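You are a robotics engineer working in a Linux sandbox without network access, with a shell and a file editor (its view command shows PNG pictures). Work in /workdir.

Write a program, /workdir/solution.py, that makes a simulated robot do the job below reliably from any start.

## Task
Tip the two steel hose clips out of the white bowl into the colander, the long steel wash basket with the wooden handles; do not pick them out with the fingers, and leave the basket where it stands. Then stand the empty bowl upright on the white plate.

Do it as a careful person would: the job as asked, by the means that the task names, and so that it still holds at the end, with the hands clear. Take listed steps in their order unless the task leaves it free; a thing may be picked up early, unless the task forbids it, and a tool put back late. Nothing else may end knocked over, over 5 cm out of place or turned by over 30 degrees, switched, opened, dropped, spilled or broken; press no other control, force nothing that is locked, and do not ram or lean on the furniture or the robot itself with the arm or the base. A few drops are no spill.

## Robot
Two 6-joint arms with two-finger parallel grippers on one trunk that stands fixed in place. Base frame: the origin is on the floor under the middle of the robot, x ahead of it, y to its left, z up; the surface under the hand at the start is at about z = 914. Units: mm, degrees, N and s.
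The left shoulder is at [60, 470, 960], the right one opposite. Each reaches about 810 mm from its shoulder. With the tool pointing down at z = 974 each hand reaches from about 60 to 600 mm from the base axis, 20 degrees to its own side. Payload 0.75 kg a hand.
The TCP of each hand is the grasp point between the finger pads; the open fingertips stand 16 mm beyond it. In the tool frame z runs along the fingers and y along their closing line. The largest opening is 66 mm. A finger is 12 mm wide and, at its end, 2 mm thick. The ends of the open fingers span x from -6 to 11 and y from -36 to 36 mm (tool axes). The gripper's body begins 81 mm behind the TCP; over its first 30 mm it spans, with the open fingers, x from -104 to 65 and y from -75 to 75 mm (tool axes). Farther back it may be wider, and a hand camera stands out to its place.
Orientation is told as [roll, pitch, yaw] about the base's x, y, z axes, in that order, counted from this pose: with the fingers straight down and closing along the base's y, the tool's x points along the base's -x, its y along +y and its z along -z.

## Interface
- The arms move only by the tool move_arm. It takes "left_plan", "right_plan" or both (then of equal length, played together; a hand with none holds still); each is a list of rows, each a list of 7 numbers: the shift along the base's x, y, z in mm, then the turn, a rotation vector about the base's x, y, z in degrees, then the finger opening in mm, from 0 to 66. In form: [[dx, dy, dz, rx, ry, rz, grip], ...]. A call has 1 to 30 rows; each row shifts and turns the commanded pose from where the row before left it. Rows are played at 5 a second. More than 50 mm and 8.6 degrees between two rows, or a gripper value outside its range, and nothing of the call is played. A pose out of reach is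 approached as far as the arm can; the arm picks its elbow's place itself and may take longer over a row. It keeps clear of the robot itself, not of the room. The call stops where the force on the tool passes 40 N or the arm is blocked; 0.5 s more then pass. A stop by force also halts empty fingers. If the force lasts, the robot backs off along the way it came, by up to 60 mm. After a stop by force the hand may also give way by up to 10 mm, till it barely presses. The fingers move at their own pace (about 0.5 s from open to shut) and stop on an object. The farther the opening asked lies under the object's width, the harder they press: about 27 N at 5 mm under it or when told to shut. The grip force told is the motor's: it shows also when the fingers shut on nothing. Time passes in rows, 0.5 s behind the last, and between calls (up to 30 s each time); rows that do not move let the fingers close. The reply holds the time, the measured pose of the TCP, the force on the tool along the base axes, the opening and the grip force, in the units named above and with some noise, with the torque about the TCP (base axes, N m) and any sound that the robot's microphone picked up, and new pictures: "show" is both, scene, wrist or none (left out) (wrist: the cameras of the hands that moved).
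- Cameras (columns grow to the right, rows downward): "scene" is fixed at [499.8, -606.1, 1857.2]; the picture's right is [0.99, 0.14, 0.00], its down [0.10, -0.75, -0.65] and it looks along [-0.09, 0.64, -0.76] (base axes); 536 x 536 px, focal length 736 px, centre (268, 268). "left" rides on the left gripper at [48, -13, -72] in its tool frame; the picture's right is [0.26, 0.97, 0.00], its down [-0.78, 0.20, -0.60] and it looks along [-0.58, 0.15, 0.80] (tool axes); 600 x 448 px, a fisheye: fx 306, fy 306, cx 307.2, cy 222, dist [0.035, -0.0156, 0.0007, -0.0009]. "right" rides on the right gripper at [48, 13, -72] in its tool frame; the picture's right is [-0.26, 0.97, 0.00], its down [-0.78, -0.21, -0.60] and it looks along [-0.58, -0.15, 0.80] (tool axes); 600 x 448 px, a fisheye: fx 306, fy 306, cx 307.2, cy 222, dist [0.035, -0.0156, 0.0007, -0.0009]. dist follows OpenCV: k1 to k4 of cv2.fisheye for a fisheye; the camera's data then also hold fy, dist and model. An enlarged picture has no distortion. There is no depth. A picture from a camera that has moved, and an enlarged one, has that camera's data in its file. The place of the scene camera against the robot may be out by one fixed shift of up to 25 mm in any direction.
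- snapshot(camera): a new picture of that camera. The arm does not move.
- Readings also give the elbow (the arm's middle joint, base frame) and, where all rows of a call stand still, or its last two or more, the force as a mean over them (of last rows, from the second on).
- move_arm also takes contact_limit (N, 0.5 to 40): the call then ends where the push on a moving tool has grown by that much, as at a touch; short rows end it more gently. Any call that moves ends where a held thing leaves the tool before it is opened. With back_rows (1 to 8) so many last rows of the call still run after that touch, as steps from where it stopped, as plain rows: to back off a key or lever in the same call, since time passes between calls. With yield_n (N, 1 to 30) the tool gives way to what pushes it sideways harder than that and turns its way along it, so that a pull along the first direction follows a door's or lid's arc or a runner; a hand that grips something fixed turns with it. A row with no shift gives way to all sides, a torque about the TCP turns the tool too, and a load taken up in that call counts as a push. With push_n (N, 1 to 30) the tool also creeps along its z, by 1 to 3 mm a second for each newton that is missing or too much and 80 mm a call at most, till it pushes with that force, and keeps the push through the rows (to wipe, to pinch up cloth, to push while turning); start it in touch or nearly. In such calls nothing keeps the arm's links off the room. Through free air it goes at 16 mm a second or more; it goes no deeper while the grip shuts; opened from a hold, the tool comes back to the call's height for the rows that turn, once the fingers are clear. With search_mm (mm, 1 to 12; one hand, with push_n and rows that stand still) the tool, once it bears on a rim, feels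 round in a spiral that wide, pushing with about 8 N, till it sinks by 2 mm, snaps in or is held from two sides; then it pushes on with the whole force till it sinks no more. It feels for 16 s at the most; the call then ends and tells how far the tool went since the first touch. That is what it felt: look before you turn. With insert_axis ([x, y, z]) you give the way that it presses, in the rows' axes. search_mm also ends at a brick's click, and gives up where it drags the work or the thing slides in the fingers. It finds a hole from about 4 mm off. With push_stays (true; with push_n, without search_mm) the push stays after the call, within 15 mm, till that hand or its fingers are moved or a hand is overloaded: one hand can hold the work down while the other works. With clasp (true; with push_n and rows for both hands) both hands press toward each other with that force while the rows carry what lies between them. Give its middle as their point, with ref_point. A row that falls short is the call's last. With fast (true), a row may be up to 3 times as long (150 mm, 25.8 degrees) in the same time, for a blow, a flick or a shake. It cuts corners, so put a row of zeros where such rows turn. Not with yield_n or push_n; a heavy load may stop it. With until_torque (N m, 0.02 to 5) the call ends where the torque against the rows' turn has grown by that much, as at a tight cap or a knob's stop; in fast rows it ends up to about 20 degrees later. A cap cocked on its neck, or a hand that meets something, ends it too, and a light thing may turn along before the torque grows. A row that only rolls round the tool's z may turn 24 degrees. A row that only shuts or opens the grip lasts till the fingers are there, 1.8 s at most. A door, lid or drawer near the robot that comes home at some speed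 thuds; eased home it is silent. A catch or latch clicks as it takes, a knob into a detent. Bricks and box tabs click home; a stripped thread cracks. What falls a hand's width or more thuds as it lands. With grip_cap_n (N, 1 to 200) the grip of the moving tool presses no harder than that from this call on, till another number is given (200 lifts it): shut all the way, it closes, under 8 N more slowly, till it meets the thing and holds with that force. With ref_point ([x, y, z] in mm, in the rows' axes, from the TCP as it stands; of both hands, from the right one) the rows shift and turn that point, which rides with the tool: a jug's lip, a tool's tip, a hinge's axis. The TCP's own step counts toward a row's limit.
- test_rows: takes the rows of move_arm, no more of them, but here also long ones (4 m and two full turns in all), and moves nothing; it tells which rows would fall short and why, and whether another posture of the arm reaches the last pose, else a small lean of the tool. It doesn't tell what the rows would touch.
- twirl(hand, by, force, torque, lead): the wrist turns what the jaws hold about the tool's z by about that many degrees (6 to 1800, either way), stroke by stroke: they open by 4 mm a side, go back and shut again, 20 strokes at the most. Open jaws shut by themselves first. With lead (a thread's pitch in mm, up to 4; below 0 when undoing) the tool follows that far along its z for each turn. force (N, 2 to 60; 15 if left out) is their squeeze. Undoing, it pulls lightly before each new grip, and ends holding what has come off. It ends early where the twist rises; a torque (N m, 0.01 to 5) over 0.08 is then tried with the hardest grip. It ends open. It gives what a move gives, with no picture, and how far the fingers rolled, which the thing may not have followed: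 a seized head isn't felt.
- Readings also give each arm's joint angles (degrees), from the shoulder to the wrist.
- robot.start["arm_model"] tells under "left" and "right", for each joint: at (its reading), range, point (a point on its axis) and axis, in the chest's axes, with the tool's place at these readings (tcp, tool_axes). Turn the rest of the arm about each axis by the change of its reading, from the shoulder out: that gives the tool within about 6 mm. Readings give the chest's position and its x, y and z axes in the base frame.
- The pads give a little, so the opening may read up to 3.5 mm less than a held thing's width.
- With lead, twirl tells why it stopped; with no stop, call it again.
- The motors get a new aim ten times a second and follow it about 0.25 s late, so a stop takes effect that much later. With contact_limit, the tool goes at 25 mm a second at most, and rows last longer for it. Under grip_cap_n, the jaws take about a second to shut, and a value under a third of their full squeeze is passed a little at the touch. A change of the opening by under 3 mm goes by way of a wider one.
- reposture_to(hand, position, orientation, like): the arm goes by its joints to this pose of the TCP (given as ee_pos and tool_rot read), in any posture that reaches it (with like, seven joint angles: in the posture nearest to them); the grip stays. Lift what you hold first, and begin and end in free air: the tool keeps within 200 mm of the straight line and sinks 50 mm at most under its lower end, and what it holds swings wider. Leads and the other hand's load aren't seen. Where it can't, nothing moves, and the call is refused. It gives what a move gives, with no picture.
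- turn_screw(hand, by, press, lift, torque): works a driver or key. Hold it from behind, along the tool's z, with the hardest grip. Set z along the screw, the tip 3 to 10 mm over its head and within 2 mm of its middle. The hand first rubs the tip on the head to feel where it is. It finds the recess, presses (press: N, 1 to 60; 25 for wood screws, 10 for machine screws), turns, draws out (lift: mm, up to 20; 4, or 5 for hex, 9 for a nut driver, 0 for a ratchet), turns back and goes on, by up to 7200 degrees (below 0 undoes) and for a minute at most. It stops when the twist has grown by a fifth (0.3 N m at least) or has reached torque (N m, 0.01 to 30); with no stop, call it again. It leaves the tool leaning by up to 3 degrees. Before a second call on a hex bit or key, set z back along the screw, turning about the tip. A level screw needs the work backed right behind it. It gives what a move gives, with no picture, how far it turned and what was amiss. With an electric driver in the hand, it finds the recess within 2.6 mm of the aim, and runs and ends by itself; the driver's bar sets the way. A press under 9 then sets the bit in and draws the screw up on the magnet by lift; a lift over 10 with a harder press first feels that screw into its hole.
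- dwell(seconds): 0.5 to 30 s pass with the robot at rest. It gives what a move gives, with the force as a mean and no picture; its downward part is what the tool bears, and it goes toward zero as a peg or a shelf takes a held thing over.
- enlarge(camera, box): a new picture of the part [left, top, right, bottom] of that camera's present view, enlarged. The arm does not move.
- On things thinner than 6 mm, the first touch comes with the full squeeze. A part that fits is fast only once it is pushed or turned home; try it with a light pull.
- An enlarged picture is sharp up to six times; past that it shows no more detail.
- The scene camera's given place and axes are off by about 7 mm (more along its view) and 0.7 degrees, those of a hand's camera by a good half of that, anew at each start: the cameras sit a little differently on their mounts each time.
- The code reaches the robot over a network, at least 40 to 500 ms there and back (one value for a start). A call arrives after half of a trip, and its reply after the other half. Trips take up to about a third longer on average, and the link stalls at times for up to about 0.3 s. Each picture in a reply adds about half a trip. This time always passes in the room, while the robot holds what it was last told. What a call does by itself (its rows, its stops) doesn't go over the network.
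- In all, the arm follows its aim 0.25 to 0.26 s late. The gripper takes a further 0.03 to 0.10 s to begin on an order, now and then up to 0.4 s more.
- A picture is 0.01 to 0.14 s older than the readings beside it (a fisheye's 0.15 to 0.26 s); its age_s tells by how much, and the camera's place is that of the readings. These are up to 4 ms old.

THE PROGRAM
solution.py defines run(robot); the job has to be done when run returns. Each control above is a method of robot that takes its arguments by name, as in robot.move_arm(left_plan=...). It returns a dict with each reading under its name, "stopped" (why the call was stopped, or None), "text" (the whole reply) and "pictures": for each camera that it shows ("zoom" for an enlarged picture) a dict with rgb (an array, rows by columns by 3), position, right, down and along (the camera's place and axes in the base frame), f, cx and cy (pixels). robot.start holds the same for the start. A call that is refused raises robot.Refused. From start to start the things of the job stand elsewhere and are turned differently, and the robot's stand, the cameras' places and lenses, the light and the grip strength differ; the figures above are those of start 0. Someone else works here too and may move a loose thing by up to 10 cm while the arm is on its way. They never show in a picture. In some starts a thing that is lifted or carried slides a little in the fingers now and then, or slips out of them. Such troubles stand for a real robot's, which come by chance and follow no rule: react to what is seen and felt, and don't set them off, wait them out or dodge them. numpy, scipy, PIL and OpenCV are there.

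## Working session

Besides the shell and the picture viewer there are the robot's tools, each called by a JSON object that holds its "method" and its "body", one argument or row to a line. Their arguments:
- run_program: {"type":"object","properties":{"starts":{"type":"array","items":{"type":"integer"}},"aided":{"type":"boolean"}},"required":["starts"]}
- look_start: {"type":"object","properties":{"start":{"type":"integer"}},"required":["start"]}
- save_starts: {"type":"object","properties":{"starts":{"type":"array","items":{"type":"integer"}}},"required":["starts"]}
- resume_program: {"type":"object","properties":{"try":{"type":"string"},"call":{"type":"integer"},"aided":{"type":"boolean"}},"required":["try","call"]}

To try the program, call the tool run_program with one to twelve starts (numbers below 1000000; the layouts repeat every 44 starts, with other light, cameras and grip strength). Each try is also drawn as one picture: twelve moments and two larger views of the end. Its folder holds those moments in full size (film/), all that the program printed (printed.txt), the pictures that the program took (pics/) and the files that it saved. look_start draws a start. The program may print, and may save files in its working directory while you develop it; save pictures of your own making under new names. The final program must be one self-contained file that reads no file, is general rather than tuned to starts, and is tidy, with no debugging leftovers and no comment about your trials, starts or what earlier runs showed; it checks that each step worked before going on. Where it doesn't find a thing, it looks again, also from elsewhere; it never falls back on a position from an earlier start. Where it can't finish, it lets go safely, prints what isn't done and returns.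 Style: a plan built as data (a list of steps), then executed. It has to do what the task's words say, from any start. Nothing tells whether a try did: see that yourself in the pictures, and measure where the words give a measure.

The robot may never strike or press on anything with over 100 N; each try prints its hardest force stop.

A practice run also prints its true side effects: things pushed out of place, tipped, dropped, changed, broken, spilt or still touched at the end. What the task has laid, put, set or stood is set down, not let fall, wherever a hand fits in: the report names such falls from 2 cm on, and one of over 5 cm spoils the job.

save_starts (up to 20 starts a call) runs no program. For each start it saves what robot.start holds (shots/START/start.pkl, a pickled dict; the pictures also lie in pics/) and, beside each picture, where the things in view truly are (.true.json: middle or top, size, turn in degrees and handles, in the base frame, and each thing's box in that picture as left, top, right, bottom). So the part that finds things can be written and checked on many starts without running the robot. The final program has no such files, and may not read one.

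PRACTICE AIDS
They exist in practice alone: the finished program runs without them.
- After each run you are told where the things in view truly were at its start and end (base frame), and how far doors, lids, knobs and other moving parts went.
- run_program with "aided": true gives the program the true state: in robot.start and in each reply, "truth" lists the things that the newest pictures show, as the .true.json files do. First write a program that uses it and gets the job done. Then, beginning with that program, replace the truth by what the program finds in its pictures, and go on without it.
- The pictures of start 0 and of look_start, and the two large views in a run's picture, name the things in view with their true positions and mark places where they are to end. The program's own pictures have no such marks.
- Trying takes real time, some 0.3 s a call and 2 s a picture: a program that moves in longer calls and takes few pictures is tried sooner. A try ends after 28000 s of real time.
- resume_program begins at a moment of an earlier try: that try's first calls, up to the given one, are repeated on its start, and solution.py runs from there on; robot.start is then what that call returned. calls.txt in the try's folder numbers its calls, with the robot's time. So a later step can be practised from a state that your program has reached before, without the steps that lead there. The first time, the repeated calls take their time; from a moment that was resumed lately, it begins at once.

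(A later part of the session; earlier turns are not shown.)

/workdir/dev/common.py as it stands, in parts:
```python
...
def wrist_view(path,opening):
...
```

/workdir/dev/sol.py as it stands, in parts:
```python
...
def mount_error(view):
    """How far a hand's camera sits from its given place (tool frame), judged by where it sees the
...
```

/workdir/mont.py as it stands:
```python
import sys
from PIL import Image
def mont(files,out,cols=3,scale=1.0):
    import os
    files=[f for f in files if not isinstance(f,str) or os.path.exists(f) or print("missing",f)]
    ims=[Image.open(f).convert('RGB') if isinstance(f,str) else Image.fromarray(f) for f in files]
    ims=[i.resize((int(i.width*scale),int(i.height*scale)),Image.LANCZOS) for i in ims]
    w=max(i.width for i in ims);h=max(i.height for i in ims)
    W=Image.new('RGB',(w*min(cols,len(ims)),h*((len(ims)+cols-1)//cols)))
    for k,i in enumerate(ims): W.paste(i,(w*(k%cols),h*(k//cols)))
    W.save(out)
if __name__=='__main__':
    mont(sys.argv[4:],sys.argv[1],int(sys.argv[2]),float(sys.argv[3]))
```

{"method": "run_program", "body": {
  "starts": [11,55,99,1,10,14],
  "aided": true
}}

```text
start 11: the program ran to its end; ended at 225 s after 142 calls; force stops 0; side effects: none; picture: runs/012_start11/film.png
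truly, at the start (base frame, mm): cereal bowl middle [520.0, 0.0, 948.0], turned -90.0 degrees; colander middle [490.0, -288.0, 963.0], turned 4.0 degrees; hose clip middle [518.0, -13.0, 930.0], turned -89.0 degrees; hose clip middle [522.0, 13.0, 930.0], turned -89.0 degrees; plate top [390.0, 241.0, 920.0], turned -6.0 degrees; side plate middle [390.0, 241.0, 924.0], turned -6.0 degrees; wood screw middle [645.0, -650.0, 968.0], slid to 0.0 (shut 0.0, open 24.0); sponge middle [635.0, 310.0, 930.0]; microfibre cloth middle [660.0, 563.0, 917.0], its own corners [[548.0, 675.0, 917.0], [547.0, 452.0, 917.0], [771.0, 450.0, 918.0], [773.0, 675.0, 918.0]], 100% lying open; timber cleat middle [645.0, -650.0, 933.0], turned -90.0 degrees
truly, at the end (base frame, mm): cereal bowl middle [394.0, 238.0, 954.0], turned -77.0 degrees; colander middle [490.0, -288.0, 963.0], turned 4.0 degrees; hose clip middle [510.0, -316.0, 923.0], turned -127.0 degrees; hose clip middle [522.0, -292.0, 923.0], turned -127.0 degrees; plate top [390.0, 241.0, 920.0], turned -6.0 degrees; side plate middle [390.0, 241.0, 924.0], turned -6.0 degrees; sponge middle [635.0, 310.0, 930.0]; wood screw middle [645.0, -650.0, 968.0], slid to 0.0 (shut 0.0, open 24.0); microfibre cloth middle [660.0, 563.0, 917.0], its own corners [[548.0, 675.0, 917.0], [547.0, 452.0, 917.0], [771.0, 450.0, 918.0], [773.0, 675.0, 918.0]], 100% lying open
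truly, parts that move: wood screw slides from 0 (shut) to 24 (open) mm: 0 at the start, 0 to 0 on the way, 0 at the end; cloth drawer slides from 0 (shut) to 380 (open) mm: 0 at the start, 0 to 0 on the way, 0 at the end; tool drawer slides from 0 (shut) to 380 (open) mm: 0 at the start, 0 to 0 on the way, 0 at the end; dishwasher start button slides from 0 (shut) to 3 (open) mm: -0 at the start, -0 to -0 on the way, -0 at the end
Setback: the fingers have no firm hold on the bowl.
Setback: the fingers have no firm hold on the bowl.
Done.

start 55: the program ran to its end; ended at 147 s after 78 calls; force stops 0; side effects: none; picture: runs/012_start55/film.png
truly, at the start (base frame, mm): cereal bowl middle [520.0, 0.0, 948.0], turned -90.0 degrees; colander middle [490.0, -288.0, 963.0], turned 4.0 degrees; hose clip middle [518.0, -13.0, 930.0], turned -89.0 degrees; hose clip middle [522.0, 13.0, 930.0], turned -89.0 degrees; plate top [390.0, 241.0, 920.0], turned -6.0 degrees; side plate middle [390.0, 241.0, 924.0], turned -6.0 degrees; wood screw middle [645.0, -650.0, 968.0], slid to 0.0 (shut 0.0, open 24.0); sponge middle [635.0, 310.0, 930.0]; microfibre cloth middle [660.0, 563.0, 917.0], its own corners [[548.0, 675.0, 917.0], [547.0, 452.0, 917.0], [771.0, 450.0, 918.0], [773.0, 675.0, 918.0]], 100% lying open; timber cleat middle [645.0, -650.0, 933.0], turned -90.0 degrees
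truly, at the end (base frame, mm): cereal bowl middle [409.0, 249.0, 954.0], turned -78.0 degrees; colander middle [490.0, -288.0, 963.0], turned 4.0 degrees; hose clip middle [459.0, -314.0, 923.0], turned -141.0 degrees; hose clip middle [476.0, -293.0, 923.0], turned -141.0 degrees; plate top [390.0, 241.0, 920.0], turned -6.0 degrees; side plate middle [390.0, 241.0, 924.0], turned -6.0 degrees; sponge middle [635.0, 310.0, 930.0]; wood screw middle [645.0, -650.0, 968.0], slid to 0.0 (shut 0.0, open 24.0); microfibre cloth middle [660.0, 563.0, 917.0], its own corners [[548.0, 675.0, 917.0], [547.0, 452.0, 917.0], [771.0, 450.0, 918.0], [773.0, 675.0, 918.0]], 100% lying open
truly, parts that move: wood screw slides from 0 (shut) to 24 (open) mm: 0 at the start, 0 to 0 on the way, 0 at the end; cloth drawer slides from 0 (shut) to 380 (open) mm: 0 at the start, 0 to 0 on the way, 0 at the end; tool drawer slides from 0 (shut) to 380 (open) mm: 0 at the start, 0 to 0 on the way, 0 at the end
Done.

start 99: the program ran to its end; ended at 222 s after 136 calls; force stops 0; side effects: none; picture: runs/012_start99/film.png
truly, at the start (base frame, mm): cereal bowl middle [520.0, 0.0, 948.0], turned -90.0 degrees; colander middle [490.0, -288.0, 963.0], turned 4.0 degrees; hose clip middle [518.0, -13.0, 930.0], turned -89.0 degrees; hose clip middle [522.0, 13.0, 930.0], turned -89.0 degrees; plate top [390.0, 241.0, 920.0], turned -6.0 degrees; side plate middle [390.0, 241.0, 924.0], turned -6.0 degrees; wood screw middle [645.0, -650.0, 968.0], slid to 0.0 (shut 0.0, open 24.0); sponge middle [635.0, 310.0, 930.0]; microfibre cloth middle [660.0, 563.0, 917.0], its own corners [[548.0, 675.0, 917.0], [547.0, 452.0, 917.0], [771.0, 450.0, 918.0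], [773.0, 675.0, 918.0]], 100% lying open; timber cleat middle [645.0, -650.0, 933.0], turned -90.0 degrees
truly, at the end (base frame, mm): cereal bowl middle [400.0, 233.0, 954.0], turned -74.0 degrees; colander middle [490.0, -288.0, 963.0], turned 4.0 degrees; hose clip middle [478.0, -346.0, 923.0], turned -139.0 degrees; hose clip middle [495.0, -326.0, 923.0], turned -139.0 degrees; plate top [390.0, 241.0, 920.0], turned -6.0 degrees; side plate middle [390.0, 241.0, 924.0], turned -6.0 degrees; sponge middle [635.0, 310.0, 930.0]; wood screw middle [645.0, -650.0, 968.0], slid to 0.0 (shut 0.0, open 24.0); microfibre cloth middle [660.0, 563.0, 917.0], its own corners [[548.0, 675.0, 917.0], [547.0, 452.0, 917.0], [771.0, 450.0, 918.0], [773.0, 675.0, 918.0]], 100% lying open; timber cleat middle [645.0, -650.0, 933.0], turned -90.0 degrees
truly, parts that move: wood screw slides from 0 (shut) to 24 (open) mm: 0 at the start, 0 to 0 on the way, 0 at the end; cloth drawer slides from 0 (shut) to 380 (open) mm: 0 at the start, 0 to 0 on the way, 0 at the end; tool drawer slides from 0 (shut) to 380 (open) mm: 0 at the start, 0 to 0 on the way, 0 at the end; dishwasher start button slides from 0 (shut) to 3 (open) mm: -0 at the start, -0 to -0 on the way, -0 at the end
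Setback: the left hand cannot hold the bowl upright at that place.
Setback: the plate is no longer where it was.
Done.

start 1: the program ran to its end; ended at 130 s after 77 calls; force stops 0; side effects: none; picture: runs/012_start1/film.png
truly, at the start (base frame, mm): cereal bowl middle [620.0, 0.0, 948.0], turned -90.0 degrees; colander middle [594.0, -239.0, 963.0], turned -163.0 degrees; hose clip middle [618.0, -13.0, 930.0], turned -89.0 degrees; hose clip middle [622.0, 13.0, 930.0], turned -89.0 degrees; plate top [531.0, 274.0, 920.0], turned -101.0 degrees; side plate middle [531.0, 274.0, 924.0], turned -101.0 degrees
truly, at the end (base frame, mm): cereal bowl middle [528.0, 272.0, 954.0], turned -57.0 degrees; colander middle [594.0, -239.0, 963.0], turned -163.0 degrees; hose clip middle [514.0, -315.0, 923.0], turned 179.0 degrees; hose clip middle [541.0, -312.0, 923.0], turned 179.0 degrees; plate top [531.0, 274.0, 920.0], turned -101.0 degrees; side plate middle [531.0, 274.0, 924.0], turned -101.0 degrees
truly, parts that move: cloth drawer slides from 0 (shut) to 380 (open) mm: 0 at the start, 0 to 0 on the way, 0 at the end; tool drawer slides from 0 (shut) to 380 (open) mm: 0 at the start, 0 to 0 on the way, 0 at the end; dishwasher start button slides from 0 (shut) to 3 (open) mm: -0 at the start, -0 to -0 on the way, -0 at the end
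Done.

start 10: the program ran to its end; ended at 108 s after 51 calls; force stops 0; side effects: none; picture: runs/012_start10/film.png
truly, at the start (base frame, mm): cereal bowl middle [470.0, 200.0, 948.0], turned -90.0 degrees; colander middle [417.0, -81.0, 963.0], turned -173.0 degrees; hose clip middle [468.0, 187.0, 930.0], turned -89.0 degrees; hose clip middle [472.0, 213.0, 930.0], turned -89.0 degrees; plate top [328.0, 435.0, 920.0], turned -179.0 degrees; side plate middle [328.0, 435.0, 924.0], turned -179.0 degrees; wood screw middle [595.0, -450.0, 968.0], slid to 0.0 (shut 0.0, open 24.0); sponge middle [585.0, 510.0, 930.0]; timber cleat middle [595.0, -450.0, 933.0], turned -90.0 degrees; cross screwdriver middle [545.0, -700.0, 929.0], turned -86.0 degrees; cloth drawer middle [462.0, 354.0, 759.0], slid to 0.0 (shut 0.0, open 380.0)
truly, at the end (base frame, mm): cereal bowl middle [327.0, 447.0, 954.0], turned -109.0 degrees; colander middle [417.0, -81.0, 963.0], turned -173.0 degrees; hose clip middle [364.0, -78.0, 923.0], turned 7.0 degrees; hose clip middle [338.0, -86.0, 923.0], turned 7.0 degrees; plate top [328.0, 435.0, 920.0], turned -179.0 degrees; side plate middle [328.0, 435.0, 924.0], turned -179.0 degrees; wood screw middle [595.0, -450.0, 968.0], slid to 0.0 (shut 0.0, open 24.0); sponge middle [585.0, 510.0, 930.0]; timber cleat middle [595.0, -450.0, 933.0], turned -90.0 degrees; cross screwdriver middle [545.0, -700.0, 929.0], turned -86.0 degrees; cloth drawer middle [462.0, 354.0, 759.0], slid to 0.0 (shut 0.0, open 380.0)
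truly, parts that move: wood screw slides from 0 (shut) to 24 (open) mm: 0 at the start, 0 to 0 on the way, 0 at the end; cloth drawer slides from 0 (shut) to 380 (open) mm: 0 at the start, 0 to 0 on the way, 0 at the end; tool drawer slides from 0 (shut) to 380 (open) mm: 0 at the start, 0 to 0 on the way, 0 at the end; dishwasher start button slides from 0 (shut) to 3 (open) mm: -0 at the start, -0 to -0 on the way, -0 at the end
Done.

start 14: the program ran to its end; ended at 86 s after 50 calls; force stops 0; side effects: none; picture: runs/012_start14/film.png
truly, at the start (base frame, mm): cereal bowl middle [470.0, 100.0, 948.0], turned -90.0 degrees; colander middle [432.0, -156.0, 963.0], turned -10.0 degrees; hose clip middle [468.0, 87.0, 930.0], turned -89.0 degrees; hose clip middle [472.0, 113.0, 930.0], turned -89.0 degrees; plate top [407.0, 342.0, 920.0], turned -80.0 degrees; side plate middle [407.0, 342.0, 924.0], turned -80.0 degrees; wood screw middle [595.0, -550.0, 968.0], slid to 0.0 (shut 0.0, open 24.0); sponge middle [585.0, 410.0, 930.0]; timber cleat middle [595.0, -550.0, 933.0], turned -90.0 degrees; spoon middle [605.0, -365.0, 923.0], turned -2.0 degrees; microfibre cloth middle [610.0, 663.0, 917.0], its own corners [[498.0, 775.0, 917.0], [497.0, 552.0, 917.0], [721.0, 550.0, 918.0], [723.0, 775.0, 918.0]], 100% lying open
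truly, at the end (base frame, mm): cereal bowl middle [410.0, 342.0, 954.0], turned -91.0 degrees; colander middle [432.0, -156.0, 963.0], turned -10.0 degrees; hose clip middle [354.0, -120.0, 923.0], turned 25.0 degrees; hose clip middle [332.0, -135.0, 923.0], turned 25.0 degrees; plate top [407.0, 342.0, 920.0], turned -80.0 degrees; side plate middle [407.0, 342.0, 924.0], turned -80.0 degrees; wood screw middle [595.0, -550.0, 968.0], slid to 0.0 (shut 0.0, open 24.0); sponge middle [585.0, 410.0, 930.0]; timber cleat middle [595.0, -550.0, 933.0], turned -90.0 degrees; spoon middle [605.0, -365.0, 923.0], turned -2.0 degrees; microfibre cloth middle [610.0, 663.0, 917.0], its own corners [[498.0, 775.0, 917.0], [497.0, 552.0, 917.0], [721.0, 550.0, 918.0], [723.0, 775.0, 918.0]], 100% lying open
truly, parts that move: wood screw slides from 0 (shut) to 24 (open) mm: 0 at the start, 0 to 0 on the way, 0 at the end; cloth drawer slides from 0 (shut) to 380 (open) mm: 0 at the start, 0 to 0 on the way, 0 at the end; tool drawer slides from 0 (shut) to 380 (open) mm: 0 at the start, 0 to 0 on the way, 0 at the end
Done.
```

```bash
cd /workdir && cut -c1-170 runs/012_start11/log.txt
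```

```text
SURVEY 0.0
  see 2 bowl scene OK [541.  18. 981.] z 8 sl 0 sup 0.96 sh 1.00 True err [21. 18.]
  see 3 plate scene OK [411. 260. 933.] z 12 sl 0 sup 0.95 sh 0.89 True err [21. 19.]
  see 3 basket scene OK [ 510. -264. 1000.] z 11 sl 0 sup 0.55 sh 1.00 True err [20. 24.] yaw 3.6
CALIBRATE 0.0
  mv 4 l [ 456.   72. 1090.] e [-1.  2. -6.] q [ 531.  -10.   58. -108.] F 19 op 66.0 B [520.   0. 948.] 0
  mount [  4.   2. -13.]
  see 5 bowl wrist OK [521.   6. 994.] z 7 sl 4 sup 0.94 sh 0.92 True err [1. 6.]
  see 7 bowl scene no [540.  19. 981.] z 11 sl 0 sup 0.44 sh 0.52 True err [20. 19.]
  see 8 bowl scene no [462. -60. 981.] z -47 sl 0 sup -0.05 sh 0.73 False err [-58. -60.]
  see 9 bowl scene no [550. -14. 981.] z -48 sl 0 sup 0.04 sh 0.77 False err [ 30. -14.]
  mv 10 l [ 302.  468. 1153.] e [ 2. -2. -5.] q [464.  -0. 109.  -0.] F 7 op 66.0 B [520.   0. 948.] 0
  see 12 bowl scene OK [541.  18. 981.] z 6 sl 0 sup 0.97 sh 1.00 True err [21. 18.]
PLAN [('grasp', 'right', 25), ('lift', 'right'), ('pour', 'right'), ('stand_on_counter', 'right', array([441.,  60., 981.])), ('release', 'right'), ('sight_bowl', 'right'
GRASP 15.8
  mv 13 r [ 428.  -33. 1102.] e [-1. -3. -7.] q [ 542.    3.   60. -130.] F 24 op 66.0 B [520.   0. 948.] 0
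  mount [-7. -2.  8.]
  see 14 bowl wrist OK [512.  11. 982.] z 8 sl 6 sup 0.94 sh 0.87 True err [-8. 11.]
  see 16 bowl scene OK [527.  -1. 981.] z 13 sl 0 sup 0.95 sh 1.00 True err [ 7. -1.]
  see 17 basket scene OK [ 481. -270. 1000.] z 1 sl 0 sup 0.46 sh 0.76 True err [-9. 18.] yaw 3.3
  mv 18 r [ 432.  -10. 1024.] e [-1. -1. -1.] q [ 514.   14.   44. -137.] F 9 op 66.0 B [520.   0. 948.] 0
  see 19 bowl wrist OK [514.  12. 982.] z 8 sl 6 sup 0.93 sh 0.66 True err [-6. 12.]
  mv 20 r [428. -12. 986.] e [-1.  1. -2.] q [ 491.   16.   35. -140.] F 9 op 66.0 B [520.   0. 948.] 0
  mv 22 r [447.   5. 950.] e [-4. -2. -5.] q [ 505.   15.   33. -139.] F 20 op 45.9 B [520.   0. 948.] 0
  mv 24 r [449.   5. 951.] e [-2. -2. -4.] q [ 506.   16.   33. -140.] F 14 op 10.2 B [516.  -3. 952.] 7
  held 25 [2. 4. 5.] [7. 5.] tilt 12
  clutter 25 27
LIFT 38.1
  mv 26 r [ 444.    3. 1026.] e [ -3.  -1. -13.] q [ 561.    8.   62. -131.] F 32 op 10.2 B [ 514.   -7. 1010.] 4
  held 27 [-5.  7. -6.] [10.  6.] tilt 7
  clutter 27 25
POUR 41.0
  mv 28 r [ 386. -228. 1114.] e [  2.   6. -10.] q [ 457.   10.   68. -139.] F 18 op 9.6 B [ 448. -257. 1093.] 6
  held 29 [-7.  5. -9.] [11.  9.] tilt 5
  clutter 29 27
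  see 30 basket scene OK [ 481. -270. 1000.] z 1 sl 0 sup 0.45 sh 0.81 True err [-9. 18.] yaw 3.6
  mv 31 r [ 392. -245. 1153.] e [ 1. -0.  1.] q [ 477.  -39.   82. -125.] F 4 op 9.6 B [ 437. -251. 1103.] 47
  held 32 [1. 8. 0.] [5. 8.] tilt 42
  clutter 32 5
  see 33 basket scene OK [ 482. -270. 1000.] z 3 sl 0 sup 0.47 sh 0.88 True err [-8. 18.] yaw 3.4
   ! 34 None thud
  mv 34 r [ 416. -273. 1163.] e [ 0.  0. -1.] q [ 421.  -90.   95. -118.] F 3 op 9.6 B [ 436. -237. 1117.] 103
  held 35 [-5.  4. -7.] [10.  9.] tilt 95
  clutter 35 1
  mv 36 r [ 387. -220. 1120.] e [ 2.  2. -5.] q [ 474.   14.   74. -146.] F 11 op 9.6 B [ 447. -255. 1100.] 6
  held 37 [-2.  7. -3.] [7. 9.] tilt 3
  clutter 37 0
STAND_ON_COUNTER 71.1
  mv 38 r [ 383.   24. 1035.] e [  0.  -3. -11.] q [ 553.   -5.   64. -101.] F 30 op 8.9 B [ 444.   54. 1019.] 4
  held 39 [-3.  5.  1.] [ 1. 14.] tilt 3
  clutter 39 0
  mv 40 r [387.  21. 961.] e [  0.  -1. -18.] q [ 517.    2.   47. -102.] F 17 op 8.9 B [450.  52. 951.] 3
   ! 41 stopped in row 3 (right hand): the force on the tool changed by as much as was asked; the commanded pose now lies on the row's line, as far along as the tool got 
  mv 41 r [388.  22. 960.] e [ 1. -0. 35.] q [ 515.    3.   45. -102.] F 16 op 8.9 B [450.  53. 950.] 4
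RELEASE 80.9
  mv 42 r [387.  22. 954.] e [-1.  0. -6.] q [ 511.    3.   44. -102.] F 20 op 45.9 B [452.  53. 948.] 0
  mv 43 r [375.   6. 990.] e [ 2.  2. -8.] q [ 505.    3.   47. -102.] F 22 op 45.9 B [452.  53. 948.] 0
  mv 44 r [ 370.   -3. 1094.] e [  3.   4. -13.] q [ 549.    3.   67. -101.] F 12 op 66.0 B [452.  53. 948.] 0
  see 45 bowl wrist OK [442.  61. 980.] z 6 sl 6 sup 0.95 sh 0.88 True err [-10.   8.]
  clutter 45 0
  mv 46 r [ 304. -469. 1165.] e [4. 2. 7.] q [477.  -3. 112.   1.] F 11 op 66.0 B [452.  53. 948.] 0
GRASP 90.7
  mv 47 l [ 379.  140. 1089.] e [-2.  2. -6.] q [461. -28.  61. -76.] F 14 op 66.0 B [452.  53. 948.] 0
  see 48 bowl wrist OK [459.  60. 996.] z 1 sl 8 sup 0.91 sh 0.85 True err [7. 7.]
  clutter 48 0
  see 50 bowl scene OK [445.  63. 981.] z 3 sl 0 sup 0.96 sh 0.68 True err [-7. 10.]
  see 51 basket scene OK [ 502. -285. 1000.] z 17 sl 0 sup 0.55 sh 1.00 True err [12.  3.] yaw 3.6
  mv 52 l [ 388.  101. 1035.] e [-5.  1. -7.] q [ 465.  -19.   53. -100.] F 15 op 66.0 B [452.  53. 948.] 0
  see 53 bowl wrist OK [453.  59. 994.] z 7 sl 5 sup 0.85 sh 0.79 True err [1. 6.]
  clutter 53 0
  mv 54 l [ 387.  102. 1008.] e [ 2. -2.  4.] q [445. -21.  46. -96.] F 8 op 66.0 B [452.  53. 948.] 0
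  mv 56 l [395.  81. 968.] e [1. 1. 2.] q [443. -23.  40. -95.] F 6 op 45.9 B [452.  53. 948.] 0
  mv 58 l [395.  81. 963.] e [ 1.  1. -4.] q [443. -23.  40. -95.] F 2 op 11.6 B [467.  56. 951.] 2
  held 59 [-3. -3.  9.] [ 8. -2.] tilt 3
  clutter 59 18
LIFT 105.8
  mv 60 l [ 396.   85. 1022.] e [  3.   2. -15.] q [ 492.  -15.   60. -105.] F 14 op 20.8 B [437.  58. 964.] 36
PRINT Setback: the fingers have no firm hold on the bowl.
PUT_ASIDE 108.8
  mv 61 l [ 396.   85. 1022.] e [  3.   2. -14.] q [ 492.  -15.   60. -105.] F 13 op 20.8 B [437.  58. 965.] 36
STAND_ON_COUNTER 110.0
  mv 62 l [ 389.   77. 1021.] e [  4.  -0. -16.] q [ 491.  -12.   59. -111.] F 16 op 20.8 B [430.  52. 962.] 36
  held 63 None
  clutter 63 24
  mv 64 l [386.  78. 988.] e [ 1.  1. -3.] q [ 469.  -13.   51. -110.] F 5 op 4.0 B [452.  46. 953.] 5
   ! 65 stopped in row 4 (left hand): the force on the tool changed by as much as was asked; the commanded pose now lies on the row's line, as far along as the tool got N
  mv 65 l [385.  78. 983.] e [ 0.  1. 45.] q [ 468.  -13.   51. -109.] F 14 op 3.6 B [452.  45. 950.] 4
   ! 66 stopped in row 3 (left hand): the force on the tool changed by as much as was asked; the commanded pose now lies on the row's line, as far along as the tool got N
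  mv 66 l [386.  78. 983.] e [ 1.  1. 46.] q [ 468.  -13.   50. -109.] F 1 op 3.6 B [453.  45. 950.] 4
   ! 67 stopped in row 3 (left hand): the force on the tool changed by as much as was asked; the commanded pose now lies on the row's line, as far along as the tool got N
  mv 67 l [386.  78. 983.] e [ 1.  0. 46.] q [ 468.  -13.   50. -109.] F 5 op 3.6 B [453.  45. 950.] 4
   ! 68 stopped in row 3 (left hand): the force on the tool changed by as much as was asked; the commanded pose now lies on the row's line, as far along as the tool got N
  mv 68 l [385.  78. 982.] e [ 0.  1. 45.] q [ 467.  -13.   50. -109.] F 10 op 3.6 B [453.  45. 950.] 4
RELEASE 120.0
  mv 69 l [385.  78. 982.] e [ 0. -0.  0.] q [ 467.  -14.   50. -108.] F 5 op 46.2 B [452.  43. 948.] 0
  mv 70 l [ 379.   96. 1010.] e [  1.  -1. -12.] q [ 468.  -13.   56. -108.] F 9 op 46.2 B [452.  43. 948.] 0
  mv 71 l [ 376.  101. 1124.] e [ 2. -6. -8.] q [ 528.  -11.   76. -113.] F 10 op 66.0 B [452.  43. 948.] 0
  mv 72 l [ 308.  469. 1162.] e [ 7. -2.  4.] q [477.  -2. 112.   1.] F 8 op 66.0 B [452.  43. 948.] 0
SURVEY 128.9
  see 74 bowl scene OK [463.  43. 981.] z 12 sl 0 sup 0.97 sh 1.00 True err [11. -0.]
  see 75 plate scene OK [401. 243. 933.] z 18 sl 0 sup 0.96 sh 0.92 True err [11.  2.]
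  see 75 basket scene OK [ 502. -285. 1000.] z 16 sl 0 sup 0.54 sh 1.00 True err [12.  3.] yaw 4.0
CALIBRATE 128.9
  mv 76 l [ 379.   97. 1100.] e [-1.  3.  3.] q [ 469.   -9.   51. -111.] F 13 op 66.0 B [452.  43. 948.] 0
  see 77 bowl wrist OK [453.  52. 994.] z 8 sl 4 sup 0.93 sh 0.90 True err [1. 9.]
  clutter 77 0
  see 79 bowl scene OK [463.  43. 981.] z 14 sl 0 sup 0.70 sh 0.70 True err [11.  0.]
PLAN [('grasp', 'left', 25), ('lift', 'left'), ('stand_on_plate', 'left'), ('release', 'left'), ('sight_bowl', 'left'), ('park', 'left')]
GRASP 139.4
  mv 80 l [ 385.  123. 1109.] e [ 0. -1.  0.] q [476. -25.  60. -84.] F 12 op 66.0 B [452.  43. 948.] 0
  see 81 bowl wrist OK [452.  53. 990.] z 2 sl 5 sup 0.92 sh 0.93 True err [ 0. 10.]
  clutter 81 0
  see 83 bowl scene OK [458.  45. 981.] z 14 sl 0 sup 0.81 sh 0.64 True err [6. 2.]
  see 84 basket scene OK [ 493. -277. 1000.] z 11 sl 0 sup 0.55 sh 1.00 True err [ 3. 11.] yaw 3.7
  mv 85 l [ 390.   99. 1043.] e [1. 0. 8.] q [459. -23.  50. -90.] F 6 op 66.0 B [452.  43. 948.] 0
  see 86 bowl wrist OK [450.  49. 991.] z 5 sl 4 sup 0.88 sh 0.81 True err [-2.  6.]
  clutter 86 0
  mv 87 l [ 385.  101. 1003.] e [1. 0. 2.] q [437. -24.  44. -88.] F 8 op 66.0 B [452.  43. 948.] 0
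  mv 89 l [389.  77. 959.] e [-4.  1. -5.] q [439. -25.  38. -88.] F 14 op 45.9 B [452.  43. 948.] 0
  mv 91 l [388.  76. 955.] e [-4.  0. -9.] q [439. -25.  38. -88.] F 16 op 11.9 B [458.  49. 950.] 4
  held 92 None
  clutter 92 32
LIFT 154.4
  mv 93 l [ 392.   72. 1012.] e [ -1.  -3. -24.] q [473. -20.  50. -95.] F 10 op 21.4 B [437.  46. 961.] 32
PRINT Setback: the fingers have no firm hold on the bowl.
PUT_ASIDE 157.4
  mv 94 l [ 392.   72. 1012.] e [ -1.  -3. -24.] q [473. -20.  50. -95.] F 10 op 21.4 B [437.  46. 962.] 32
STAND_ON_COUNTER 158.6
  mv 95 l [ 392.   72. 1012.] e [ -0.  -3. -24.] q [473. -20.  50. -95.] F 10 op 21.4 B [437.  46. 962.] 32
  held 96 None
  clutter 96 40
  mv 97 l [390.  75. 982.] e [-2. -1. -7.] q [451. -23.  43. -90.] F 4 op 3.0 B [458.  33. 971.] 11
   ! 98 stopped in row 9 (left hand): the force on the tool changed by as much as was asked; the commanded pose now lies on the row's line, as far along as the tool got N
  mv 98 l [391.  73. 963.] e [-2. -2. 29.] q [443. -25.  39. -88.] F 6 op 3.0 B [460.  33. 955.] 13
RELEASE 165.7
  mv 99 l [391.  74. 963.] e [-0.  1. -0.] q [444. -25.  39. -88.] F 11 op 45.5 B [468.  29. 948.] 0
  mv 100 l [385.  94. 996.] e [ 3. -4. -4.] q [442. -24.  45. -89.] F 17 op 45.5 B [468.  29. 948.] 0
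  mv 101 l [ 383.  106. 1099.] e [ 4. -4. -9.] q [491. -20.  63. -96.] F 9 op 65.7 B [468.  29. 948.] 0
  mv 102 l [ 306.  469. 1161.] e [ 6. -1.  3.] q [475.  -2. 111.   1.] F 9 op 65.7 B [468.  29. 948.] 0
SURVEY 174.6
  see 104 bowl scene OK [471.  34. 981.] z 7 sl 0 sup 0.97 sh 1.00 True err [3. 5.]
  see 105 plate scene OK [393. 248. 933.] z 12 sl 0 sup 0.97 sh 0.91 True err [3. 7.]
  see 105 basket scene OK [ 493. -277. 1000.] z 11 sl 0 sup 0.55 sh 1.00 True err [ 3. 11.] yaw 3.6
CALIBRATE 174.6
  mv 106 l [ 388.   90. 1099.] e [1. 4. 2.] q [ 479.   -8.   51. -112.] F 15 op 65.7 B [468.  29. 948.] 0
  see 107 bowl wrist OK [468.  37. 994.] z 7 sl 4 sup 0.94 sh 0.89 True err [0. 8.]
  clutter 107 0
  see 109 bowl scene OK [470.  35. 981.] z 9 sl 0 sup 0.87 sh 0.61 True err [2. 6.]
PLAN [('grasp', 'left', 25), ('lift', 'left'), ('stand_on_plate', 'left'), ('release', 'left'), ('sight_bowl', 'left'), ('park', 'left')]
GRASP 184.3
  mv 110 l [ 401.  109. 1113.] e [ 1. -0.  4.] q [494. -24.  61. -86.] F 16 op 65.7 B [468.  29. 948.] 0
  see 111 bowl wrist OK [468.  40. 990.] z 2 sl 5 sup 0.91 sh 0.94 True err [-0. 11.]
  clutter 111 0
  see 113 bowl scene OK [473.  30. 981.] z 13 sl 0 sup 0.86 sh 0.54 True err [5. 1.]
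  see 114 basket scene OK [ 494. -277. 1000.] z 14 sl 0 sup 0.53 sh 1.00 True err [ 4. 11.] yaw 3.7
  mv 115 l [ 403.   79. 1045.] e [ 2. -0. 10.] q [ 477.  -17.   49. -100.] F 7 op 65.7 B [468.  29. 948.] 0
  see 116 bowl wrist OK [466.  35. 993.] z 6 sl 4 sup 0.90 sh 0.81 True err [-2.  6.]
  clutter 116 0
  mv 117 l [ 397.   81. 1002.] e [ 1.  1. -1.] q [453. -19.  43. -98.] F 7 op 65.7 B [468.  29. 948.] 0
  mv 119 l [404.  59. 960.] e [-3.  3. -6.] q [459. -20.  39. -98.] F 15 op 45.5 B [468.  29. 948.] 0
  mv 121 l [404.  58. 958.] e [-3.  2. -8.] q [459. -20.  39. -98.] F 7 op 11.2 B [474.  33. 951.] 4
  held 122 None
  clutter 122 36
LIFT 199.1
  mv 123 l [ 408.   55. 1003.] e [  1.  -1. -33.] q [ 489.  -16.   50. -103.] F 12 op 11.2 B [475.  28. 994.] 2
  held 124 [-1. -5. 12.] [ 8. -4.] tilt 3
  clutter 124 15
STAND_ON_PLATE 201.7
  mv 125 l [ 397.  252. 1020.] e [  3.  -1. -13.] q [441. -26.  74. -58.] F 17 op 11.2 B [ 447.  198. 1005.] 3
  held 126 None
  clutter 126 15
  see 128 plate scene OK [394. 248. 933.] z 16 sl 0 sup 0.97 sh 0.33 True err [4. 7.]
  mv 129 l [ 345.  291. 1025.] e [ 4. -2. -8.] q [394. -27.  75. -54.] F 16 op 11.2 B [ 396.  237. 1010.] 3
  held 130 None
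  clutter 130 15
  mv 131 l [341. 294. 994.] e [-0.  1.  0.] q [368. -28.  68. -51.] F 5 op 11.2 B [393. 240. 979.] 2
   ! 132 stopped in row 12 (left hand): the force on the tool changed by as much as was asked; the commanded pose now lies on the row's line, as far along as the tool got
  mv 132 l [340. 292. 967.] e [-1. -1. 27.] q [350. -30.  62. -47.] F 6 op 10.9 B [394. 238. 954.] 0
  see 134 plate scene OK [394. 248. 933.] z 12 sl 0 sup 0.91 sh 0.49 True err [4. 7.]
RELEASE 215.5
  mv 135 l [340. 292. 967.] e [-1.  0.  0.] q [350. -30.  63. -47.] F 4 op 45.9 B [394. 238. 954.] 0
  mv 136 l [ 340.  311. 1000.] e [-1. -2. -6.] q [369. -28.  71. -47.] F 9 op 45.9 B [394. 238. 954.] 0
  mv 137 l [ 344.  323. 1110.] e [ 3.  0. -6.] q [444. -27.  91. -55.] F 9 op 65.7 B [394. 238. 954.] 0
  see 138 bowl wrist OK [ 399.  246. 1001.] z 9 sl 8 sup 0.89 sh 0.83 True err [5. 8.]
  clutter 138 0
  mv 139 l [ 305.  468. 1156.] e [ 4. -3. -3.] q [469.  -1. 110.   0.] F 6 op 65.7 B [394. 238. 954.] 0
SURVEY 223.9
  see 141 bowl scene OK [399. 243. 981.] z 19 sl 0 sup 0.96 sh 1.00 True err [5. 5.]
  see 142 plate scene OK [394. 248. 933.] z 13 sl 0 sup 0.93 sh 0.68 True err [4. 7.]
  see 142 basket scene OK [ 493. -277. 1000.] z 9 sl 0 sup 0.57 sh 1.00 True err [ 3. 11.] yaw 3.9
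PRINT Done.
END 223.9 real 391
```

```bash
cd /workdir && ls runs/012_start11/pics | head -30; cat dev/common.py; cat dev/t22.py; grep -h mount runs/012_*/log.txt
```

```text
000_left.json
000_left.png
000_right.json
000_right.png
000_scene.json
000_scene.png
001_scene.json
001_scene.png
002_zoom.json
002_zoom.png
003_zoom.json
003_zoom.png
006_left.json
006_left.png
007_scene.json
007_scene.png
008_zoom.json
008_zoom.png
009_zoom.json
009_zoom.png
010_zoom.json
010_zoom.png
013_scene.json
013_scene.png
014_zoom.json
014_zoom.png
017_right.json
017_right.png
018_scene.json
018_scene.png
import json,pickle,os
import numpy as np, cv2
from PIL import Image
def load_start(s):
    d=pickle.load(open(f'/workdir/shots/{s}/start.pkl','rb'))
    T={}
    for c in ('scene','left','right'):
        for t in json.load(open(f'/workdir/shots/{s}/pics/000_{c}.true.json'))['things']:
            T[t['name']]=t
    return d,T
def load_pic(path):
    p=json.load(open(path[:-4]+'.json'))
    p={k:(np.array(v) if isinstance(v,list) else v) for k,v in p.items()}
    p['rgb']=np.array(Image.open(path).convert('RGB'))
    return p
def project(p,P):
    d=(np.asarray(P,float)-p['position'])@np.array([p['right'],p['down'],p['along']]).T
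    if 'dist' in p:
        r=np.hypot(d[...,0],d[...,1]);t=np.arctan2(r,d[...,2]);k=p['dist']
        s=t*(1+k[0]*t**2+k[1]*t**4+k[2]*t**6+k[3]*t**8)/np.maximum(r,1e-9)
    else: s=1/d[...,2]
    return np.stack([p['cx']+p['f']*s*d[...,0]-.5,p['cy']+p['f']*s*d[...,1]-.5],-1)
def topview(p,z,x0,x1,y0,y1,st):
    X,Y=np.meshgrid(np.arange(x0,x1,st),np.arange(y0,y1,st))
    uv=project(p,np.stack([X,Y,np.full(X.shape,z)],-1)).astype(np.float32)
    return cv2.remap(p['rgb'],uv[...,0],uv[...,1],cv2.INTER_LINEAR)
import sys; sys.path.insert(0,'/workdir')
from mont import mont
np.set_printoptions(precision=2,suppress=True,linewidth=200)
def draw(view,thing,frame,im=None,k=1,col=(0,255,0)):
    import sol
    if im is None: im=cv2.resize(np.array(view.picture['rgb']),None,fx=k,fy=k,interpolation=cv2.INTER_CUBIC)
    P=sol.carried(frame,thing.points)
    for uv,s in zip(view.pixels(P),view.shows(P)):
        if abs(uv).max()<5000: cv2.circle(im,tuple(int(x) for x in np.rint(((uv+.5)*k-.5)*16)),16,col if s else (255,0,0),-1,cv2.LINE_AA,4)
    return im
def tool_of(d,h):
    import sol
    return sol.pose(d[h+'_ee_pos'],sol.Rotation.from_euler('xyz',d[h+'_tool_rot'],degrees=True).as_matrix())@sol.FINGERS_DOWN
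def blockers(d):
    import sol
    return np.vstack([sol.arm_balls(h,tool_of(d,h),d[h+'_opening']) for h in sol.SIDE])
def wrist_view(path,opening):
    import sol
    p=load_pic(path);h='left' if 'left' in path else 'right';s=sol.SIDE[h]
    CAM=sol.pose([48,-13*s,-72],sol.Rotation.from_matrix(np.array([[.256*s,.967,0],[-.78,.205*s,-.595],[-.575,.152*s,.803]]).T).as_matrix())
    tool=sol.pose(p['position'],np.array([p['right'],p['down'],p['along']]).T)@np.linalg.inv(CAM)
    v=sol.View(p,sol.arm_balls(h,tool,opening),tool=tool);f=os.path.dirname(path)+f'/000_{h}.png'
    if f!=path:
        if f not in _M: _M[f]=sol.mount_error(wrist_view(f,66))
        v.eye+=tool[:3,:3]@_M[f]
    return v
_M={}
def shade(v,im):
    U,V=np.meshgrid(np.arange(-1.1,1.1,.03),np.arange(-.8,.8,.03));t=np.hypot(U,V)+1e-9
    P=v.eye+300*np.stack([U/t*np.sin(t),V/t*np.sin(t),np.cos(t)],-1).reshape(-1,3)@v.axes
    for uv in v.pixels(P[v.covers(P)&~v.shows(P)]): cv2.circle(im,tuple(int(x) for x in uv),1,(0,128,255),-1)
    return im
from common import *
from sol import *
import sol,sys,time
S=pickle.load(open('inhand.pkl','rb'))
F=[];f0=sol.fit
def ff(*a):
    r=f0(*a);F.append((r,a[1]));return r
sol.fit=ff
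ims=[]
for s in S:
    if not any(a in s[0] for a in sys.argv[1:]): continue
    h='left' if 'left' in s[0] else 'right'
    lean=15 if 'start17' in s[0] and h=='right' else 25
    g0=np.linalg.inv(grip(h,lean));print(s[0][8:20],end=': ')
    for k,f in enumerate(s):
        v=wrist_view(f,10);F.clear()
        g=held_pose(v,g0);b,o=max(F,key=lambda x:x[0].support)
        d=np.linalg.inv(v.tool@g0)@b.pose
        print('%s%d,%d,%d r%d,%d s%.2f c%d'%('NONE '*(g is None),*place(d),*(d[:2,2]*57).round(),b.support,100*clutter(v,b.pose)),end=' | ')
        if k in (1,len(s)-1): ims.append(draw(v,o,b.pose))
    print()
mont(ims,'/tmp/m.png',6,0.5)
  mount [ 2. -4. -6.]
  mount [-0.  1. -1.]
  mount [-1.  3.  3.]
  mount [  4.   2. -13.]
  mount [-7. -2.  8.]
  mount [-0. -3.  1.]
  mount [-9.  5. 11.]
  mount [ 1. -4.  2.]
  mount [-3.  1.  8.]
  mount [-1. -3. -1.]
```

```bash
cd /workdir && sed -n '/^RELEASE/,$p' runs/012_start99/log.txt | cut -c1-170 | head -90
```

```text
RELEASE 84.2
  mv 38 r [391.  24. 952.] e [ 0. -0. -0.] q [496. -14.  35. -91.] F 8 op 45.9 B [455.  49. 948.] 0
  mv 39 r [382.   2. 980.] e [ 3.  3. -8.] q [486. -14.  38. -91.] F 20 op 45.9 B [455.  49. 948.] 0
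  mv 40 r [ 378.  -10. 1081.] e [  3.   5. -14.] q [523. -11.  56. -95.] F 10 op 66.0 B [455.  49. 948.] 0
  see 41 bowl wrist OK [445.  57. 978.] z 6 sl 7 sup 0.95 sh 0.85 True err [-10.   8.]
  clutter 41 0
  mv 42 r [ 306. -470. 1163.] e [5. 1. 5.] q [476.  -1. 111.   0.] F 12 op 66.0 B [455.  49. 948.] 0
GRASP 93.9
  mv 43 l [ 384.  139. 1087.] e [ 0.  4. -7.] q [462. -28.  60. -76.] F 15 op 66.0 B [455.  49. 948.] 0
  see 44 bowl wrist OK [454.  57. 962.] z -24 sl 3 sup 0.92 sh 0.88 True err [-1.  8.]
  clutter 44 0
  see 46 bowl scene OK [445.  61. 981.] z -1 sl 0 sup 0.94 sh 1.00 True err [-10.  12.]
  see 47 basket scene OK [ 487. -301. 1000.] z 17 sl 0 sup 0.37 sh 0.84 True err [ -3. -13.] yaw 3.4
PRINT Setback: the left hand cannot hold the bowl upright at that place.
  mv 48 l [ 304.  469. 1149.] e [ 4. -1. -9.] q [463.  -0. 108.  -0.] F 9 op 66.0 B [455.  49. 948.] 0
SURVEY 104.3
  see 50 bowl scene OK [458.  36. 981.] z -20 sl 0 sup 0.95 sh 1.00 True err [  3. -13.]
  see 51 plate scene OK [394. 227. 933.] z -3 sl 0 sup 0.93 sh 0.80 True err [  4. -14.]
  see 51 basket scene OK [ 487. -302. 1000.] z 18 sl 0 sup 0.36 sh 0.84 True err [ -3. -14.] yaw 3.4
CALIBRATE 104.3
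  mv 52 l [ 380.   97. 1089.] e [ 1.  2. -8.] q [ 469.  -13.   52. -104.] F 10 op 66.0 B [455.  49. 948.] 0
  see 53 bowl wrist OK [459.  53. 974.] z -14 sl 5 sup 0.92 sh 0.90 True err [4. 4.]
  clutter 53 0
  see 55 bowl scene OK [458.  36. 981.] z -19 sl 0 sup 0.94 sh 1.00 True err [  3. -13.]
PLAN [('grasp', 'left', 25), ('lift', 'left'), ('stand_on_plate', 'left'), ('release', 'left'), ('sight_bowl', 'left'), ('park', 'left')]
GRASP 115.9
  mv 56 l [ 399.  132. 1082.] e [ 1.  1. -8.] q [472. -29.  60. -75.] F 16 op 66.0 B [455.  49. 948.] 0
  see 57 bowl wrist OK [459.  54. 970.] z -19 sl 5 sup 0.92 sh 0.93 True err [4. 5.]
  clutter 57 0
  see 59 bowl scene OK [461.  46. 981.] z -7 sl 0 sup 0.93 sh 1.00 True err [ 6. -3.]
  see 60 basket scene OK [ 494. -299. 1000.] z 17 sl 0 sup 0.47 sh 0.84 True err [  4. -11.] yaw 3.3
  mv 61 l [ 398.  100. 1013.] e [ 2.  0. -2.] q [455. -24.  48. -89.] F 6 op 66.0 B [455.  49. 948.] 0
  see 62 bowl wrist OK [455.  51. 972.] z -15 sl 5 sup 0.92 sh 0.73 True err [0. 2.]
  clutter 62 0
  mv 63 l [390. 102. 980.] e [-1. -0. -2.] q [432. -27.  42. -85.] F 7 op 66.0 B [455.  49. 948.] 0
  mv 65 l [396.  81. 942.] e [-2.  3. -3.] q [437. -28.  37. -83.] F 14 op 45.9 B [455.  49. 948.] 0
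  mv 67 l [397.  79. 943.] e [-1.  2. -2.] q [438. -28.  37. -83.] F 6 op 10.8 B [458.  54. 951.] 6
  held 68 [ 1. -4.  3.] [ 8. -4.] tilt 5
  clutter 68 0
LIFT 131.5
  mv 69 l [ 398.   84. 1029.] e [  1.   2. -13.] q [ 508.  -14.   66. -100.] F 17 op 9.3 B [ 449.   54. 1023.] 12
  held 70 [ 1. -8.  5.] [-2. -8.] tilt 16
  clutter 70 0
STAND_ON_PLATE 134.7
  mv 71 l [ 409.  237. 1012.] e [  2.  -1. -15.] q [436. -31.  68. -40.] F 17 op 9.3 B [ 447.  187. 1021.] 1
  held 72 [ 1. -9.  5.] [-2. -8.] tilt 7
  clutter 72 0
  see 74 plate scene OK [396. 235. 933.] z 7 sl 0 sup 0.96 sh 0.66 True err [ 6. -6.]
  mv 75 l [ 359.  283. 1017.] e [  2.   1. -10.] q [386. -32.  69. -34.] F 16 op 9.3 B [ 398.  232. 1025.] 2
  held 76 [ 2. -7.  4.] [-1. -8.] tilt 5
  clutter 76 0
  mv 77 l [353. 280. 968.] e [-1.  2. -1.] q [345. -32.  56. -36.] F 6 op 9.3 B [399. 236. 974.] 2
   ! 78 stopped in row 4 (left hand): the force on the tool changed by as much as was asked; the commanded pose now lies on the row's line, as far along as the tool got N
  mv 78 l [351. 280. 962.] e [-2.  1. 47.] q [341. -33.  55. -36.] F 5 op 9.3 B [397. 235. 969.] 2
   ! 79 stopped in row 3 (left hand): the force on the tool changed by as much as was asked; the commanded pose now lies on the row's line, as far along as the tool got N
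  mv 79 l [352. 280. 962.] e [-1.  1. 47.] q [341. -33.  55. -35.] F 2 op 9.3 B [398. 235. 969.] 3
   ! 80 stopped in row 7 (left hand): the force on the tool changed by as much as was asked; the commanded pose now lies on the row's line, as far along as the tool got N
  mv 80 l [353. 278. 949.] e [-0.  0. 34.] q [333. -35.  52. -33.] F 4 op 9.3 B [400. 235. 956.] 3
  see 82 plate scene no [419. 151. 933.] z -55 sl 0 sup -0.04 sh 0.78 False err [ 29. -90.]
  see 83 plate scene no [393. 309. 933.] z -223 sl 0 sup 0.92 sh 0.17 False err [ 3. 68.]
  see 84 plate scene no [391. 294. 933.] z -97 sl 0 sup -0.14 sh 0.26 False err [ 1. 53.]
PRINT Setback: the plate is no longer where it was.
PUT_ASIDE 149.8
  mv 85 l [ 354.  278. 1018.] e [  1.  -0. -12.] q [379. -29.  66. -44.] F 13 op 9.3 B [ 398.  231. 1025.] 1
STAND_ON_COUNTER 152.9
  mv 86 l [ 363.   71. 1022.] e [-0.  3. -8.] q [ 469.   -5.   52. -103.] F 19 op 9.3 B [ 414.   40. 1024.] 2
  held 87 [ 2. -7.  4.] [-1. -9.] tilt 6
  clutter 87 0
  mv 88 l [365.  67. 961.] e [ 1. -0. -1.] q [ 443.   -7.   41. -102.] F 6 op 9.3 B [419.  39. 963.] 2
   ! 89 stopped in row 8 (left hand): the force on the tool changed by as much as was asked; the commanded pose now lies on the row's line, as far along as the tool got N
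  mv 89 l [365.  68. 945.] e [ 1.  0. 37.] q [ 434.   -6.   37. -102.] F 9 op 9.3 B [419.  40. 949.] 1
RELEASE 162.0
  mv 90 l [365.  68. 945.] e [ 0.  0. -0.] q [ 434.   -6.   37. -102.] F 4 op 46.2 B [419.  40. 948.] 0
  mv 91 l [353.  85. 978.] e [-0. -3. -6.] q [ 434.   -5.   43. -103.] F 10 op 46.2 B [419.  40. 948.] 0
  mv 92 l [ 349.   91. 1084.] e [  2.  -6. -10.] q [ 485.   -5.   63. -104.] F 8 op 66.0 B [419.  40. 948.] 0
  mv 93 l [ 302.  464. 1161.] e [ 2. -6.  3.] q [472.  -1. 111.  -1.] F 10 op 66.0 B [419.  40. 948.] 0
SURVEY 170.9
  see 95 bowl scene OK [425.  35. 981.] z -10 sl 0 sup 0.94 sh 1.00 True err [ 6. -5.]
  see 96 plate scene OK [397. 235. 933.] z 6 sl 0 sup 0.92 sh 0.81 True err [ 7. -6.]
  see 96 basket scene OK [ 491. -299. 1000.] z 25 sl 0 sup 0.36 sh 0.85 True err [  1. -11.] yaw 3.4
CALIBRATE 170.9
  mv 97 l [ 346.   96. 1100.] e [-0.  2.  3.] q [ 457.  -10.   51. -108.] F 13 op 66.0 B [419.  40. 948.] 0
  see 98 bowl wrist OK [424.  46. 973.] z -13 sl 4 sup 0.94 sh 0.94 True err [5. 6.]
  clutter 98 0
  see 100 bowl scene OK [425.  34. 981.] z -14 sl 0 sup 0.95 sh 1.00 True err [ 6. -6.]
PLAN [('grasp', 'left', 25), ('lift', 'left'), ('stand_on_plate', 'left'), ('release', 'left'), ('sight_bowl', 'left'), ('park', 'left')]
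GRASP 180.8
  mv 101 l [ 369.  128. 1094.] e [-1. -0.  5.] q [465. -31.  62. -71.] F 16 op 66.0 B [419.  40. 948.] 0
  see 102 bowl wrist OK [423.  46. 969.] z -20 sl 6 sup 0.92 sh 1.00 True err [4. 6.]
  clutter 102 0
```

```bash
cd /workdir/dev && cat > t24.py <<'P'
from common import *
from sol import *
import glob,re
rows=[]
for d in sorted(glob.glob('../runs/0*')):
    if not os.path.exists(d+'/log.txt') or not os.path.exists(d+'/pics/000_left.png'): continue
    hand=None;Zs={'l':[],'r':[]};D={'l':[],'r':[]};O={'l':[],'r':[]}
    for line in open(d+'/log.txt'):
        w=line.replace('[',' ').replace(']',' ').split()
        if not w: continue
        if w[0]=='mv':
            hand=w[2]
            if 'B' in w and 'op' in w:
                op=float(w[w.index('op')+1]);b=[float(x) for x in w[w.index('B')+1:w.index('B')+5]]
                if 5<op<15 and b[3]<4 and b[2]>965: D[hand].append(float(w[5])-b[2]);O[hand].append(op)
        if w[0]=='see' and w[2:5]==['bowl','wrist','OK']: Zs[hand].append(float(w[7]))
    for h in ('left','right'):
        if Zs[h[0]]:
            v=wrist_view(d+f'/pics/000_{h}.png',66);m=mount_error(v)
            if m is None: continue
            al=m@(v.tool[:3,:3].T@v.axes[2])
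            print(d[8:],h,'mount',m.round(),'along %.1f'%al,'f',v.picture['f'],'z %.1f'%(np.median(Zs[h[0]])-981),'diff',np.round(np.median(D[h[0]]),1) if D[h[0]] else None,'op',np.round(np.median(O[h[0]]),1) if O[h[0]] else None)
P
python t24.py
```

```text
008_start0 left mount [-1.  3. -2.] along -1.1 f 306.0 z 2.0 diff 5.0 op 10.2
008_start1 left mount [ 3. -4. -9.] along -9.7 f 306.0 z -15.0 diff None op None
009_start1 left mount [ 3. -4. -9.] along -9.7 f 306.0 z -10.0 diff 3.0 op 10.1
009_start10 left mount [1. 2. 0.] along -0.1 f 306.0 z -2.0 diff 11.0 op 8.8
009_start11 left mount [-3.  9.  3.] along 5.9 f 306.0 z 3.0 diff None op None
009_start11 right mount [-6. -1.  6.] along 9.0 f 306.0 z 10.0 diff 17.0 op 10.2
009_start14 left mount [ 1. -4. -3.] along -3.4 f 306.0 z -2.5 diff 6.0 op 9.8
009_start97 left mount [ 6.  2. -9.] along -10.2 f 306.0 z -7.5 diff -3.0 op 9.6
011_start11 left mount [-3.  9.  3.] along 5.9 f 306.0 z 1.5 diff None op None
011_start11 right mount [-6. -1.  6.] along 9.0 f 306.0 z 10.0 diff None op None
011_start15 left mount [ 6. -2. -8.] along -10.0 f 306.0 z -3.0 diff 3.5 op 9.6
011_start2 left mount [ 0.  4. -2.] along -1.6 f 306.0 z 1.0 diff 3.0 op 9.3
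011_start3 left mount [2. 2. 2.] along 1.2 f 306.0 z 3.0 diff 10.0 op 10.1
011_start55 left mount [-8.  4.  9.] along 12.8 f 306.0 z 7.0 diff 7.0 op 11.3
011_start55 right mount [ 1. -4.  2.] along 1.2 f 306.0 z 3.0 diff None op None
012_start1 left mount [ 3. -4. -9.] along -9.7 f 306.0 z -1.5 diff 1.0 op 9.5
012_start10 left mount [1. 2. 0.] along -0.1 f 306.0 z -6.0 diff 7.0 op 9.9
012_start11 left mount [-3.  9.  3.] along 5.9 f 306.0 z 13.0 diff 15.0 op 11.2
012_start11 right mount [-6. -1.  6.] along 9.0 f 306.0 z 1.0 diff None op None
012_start14 left mount [ 1. -4. -3.] along -3.4 f 306.0 z 1.0 diff 1.5 op 10.5
012_start55 left mount [-8.  4.  9.] along 12.8 f 306.0 z -7.5 diff -5.5 op 9.8
012_start55 right mount [ 1. -4.  2.] along 1.2 f 306.0 z 1.0 diff 5.5 op 9.2
012_start99 left mount [-2.  0.  5.] along 5.1 f 306.0 z -9.0 diff -7.5 op 9.3
012_start99 right mount [-1. -3. -1.] along 0.5 f 306.0 z 0.0 diff 5.0 op 9.9
```

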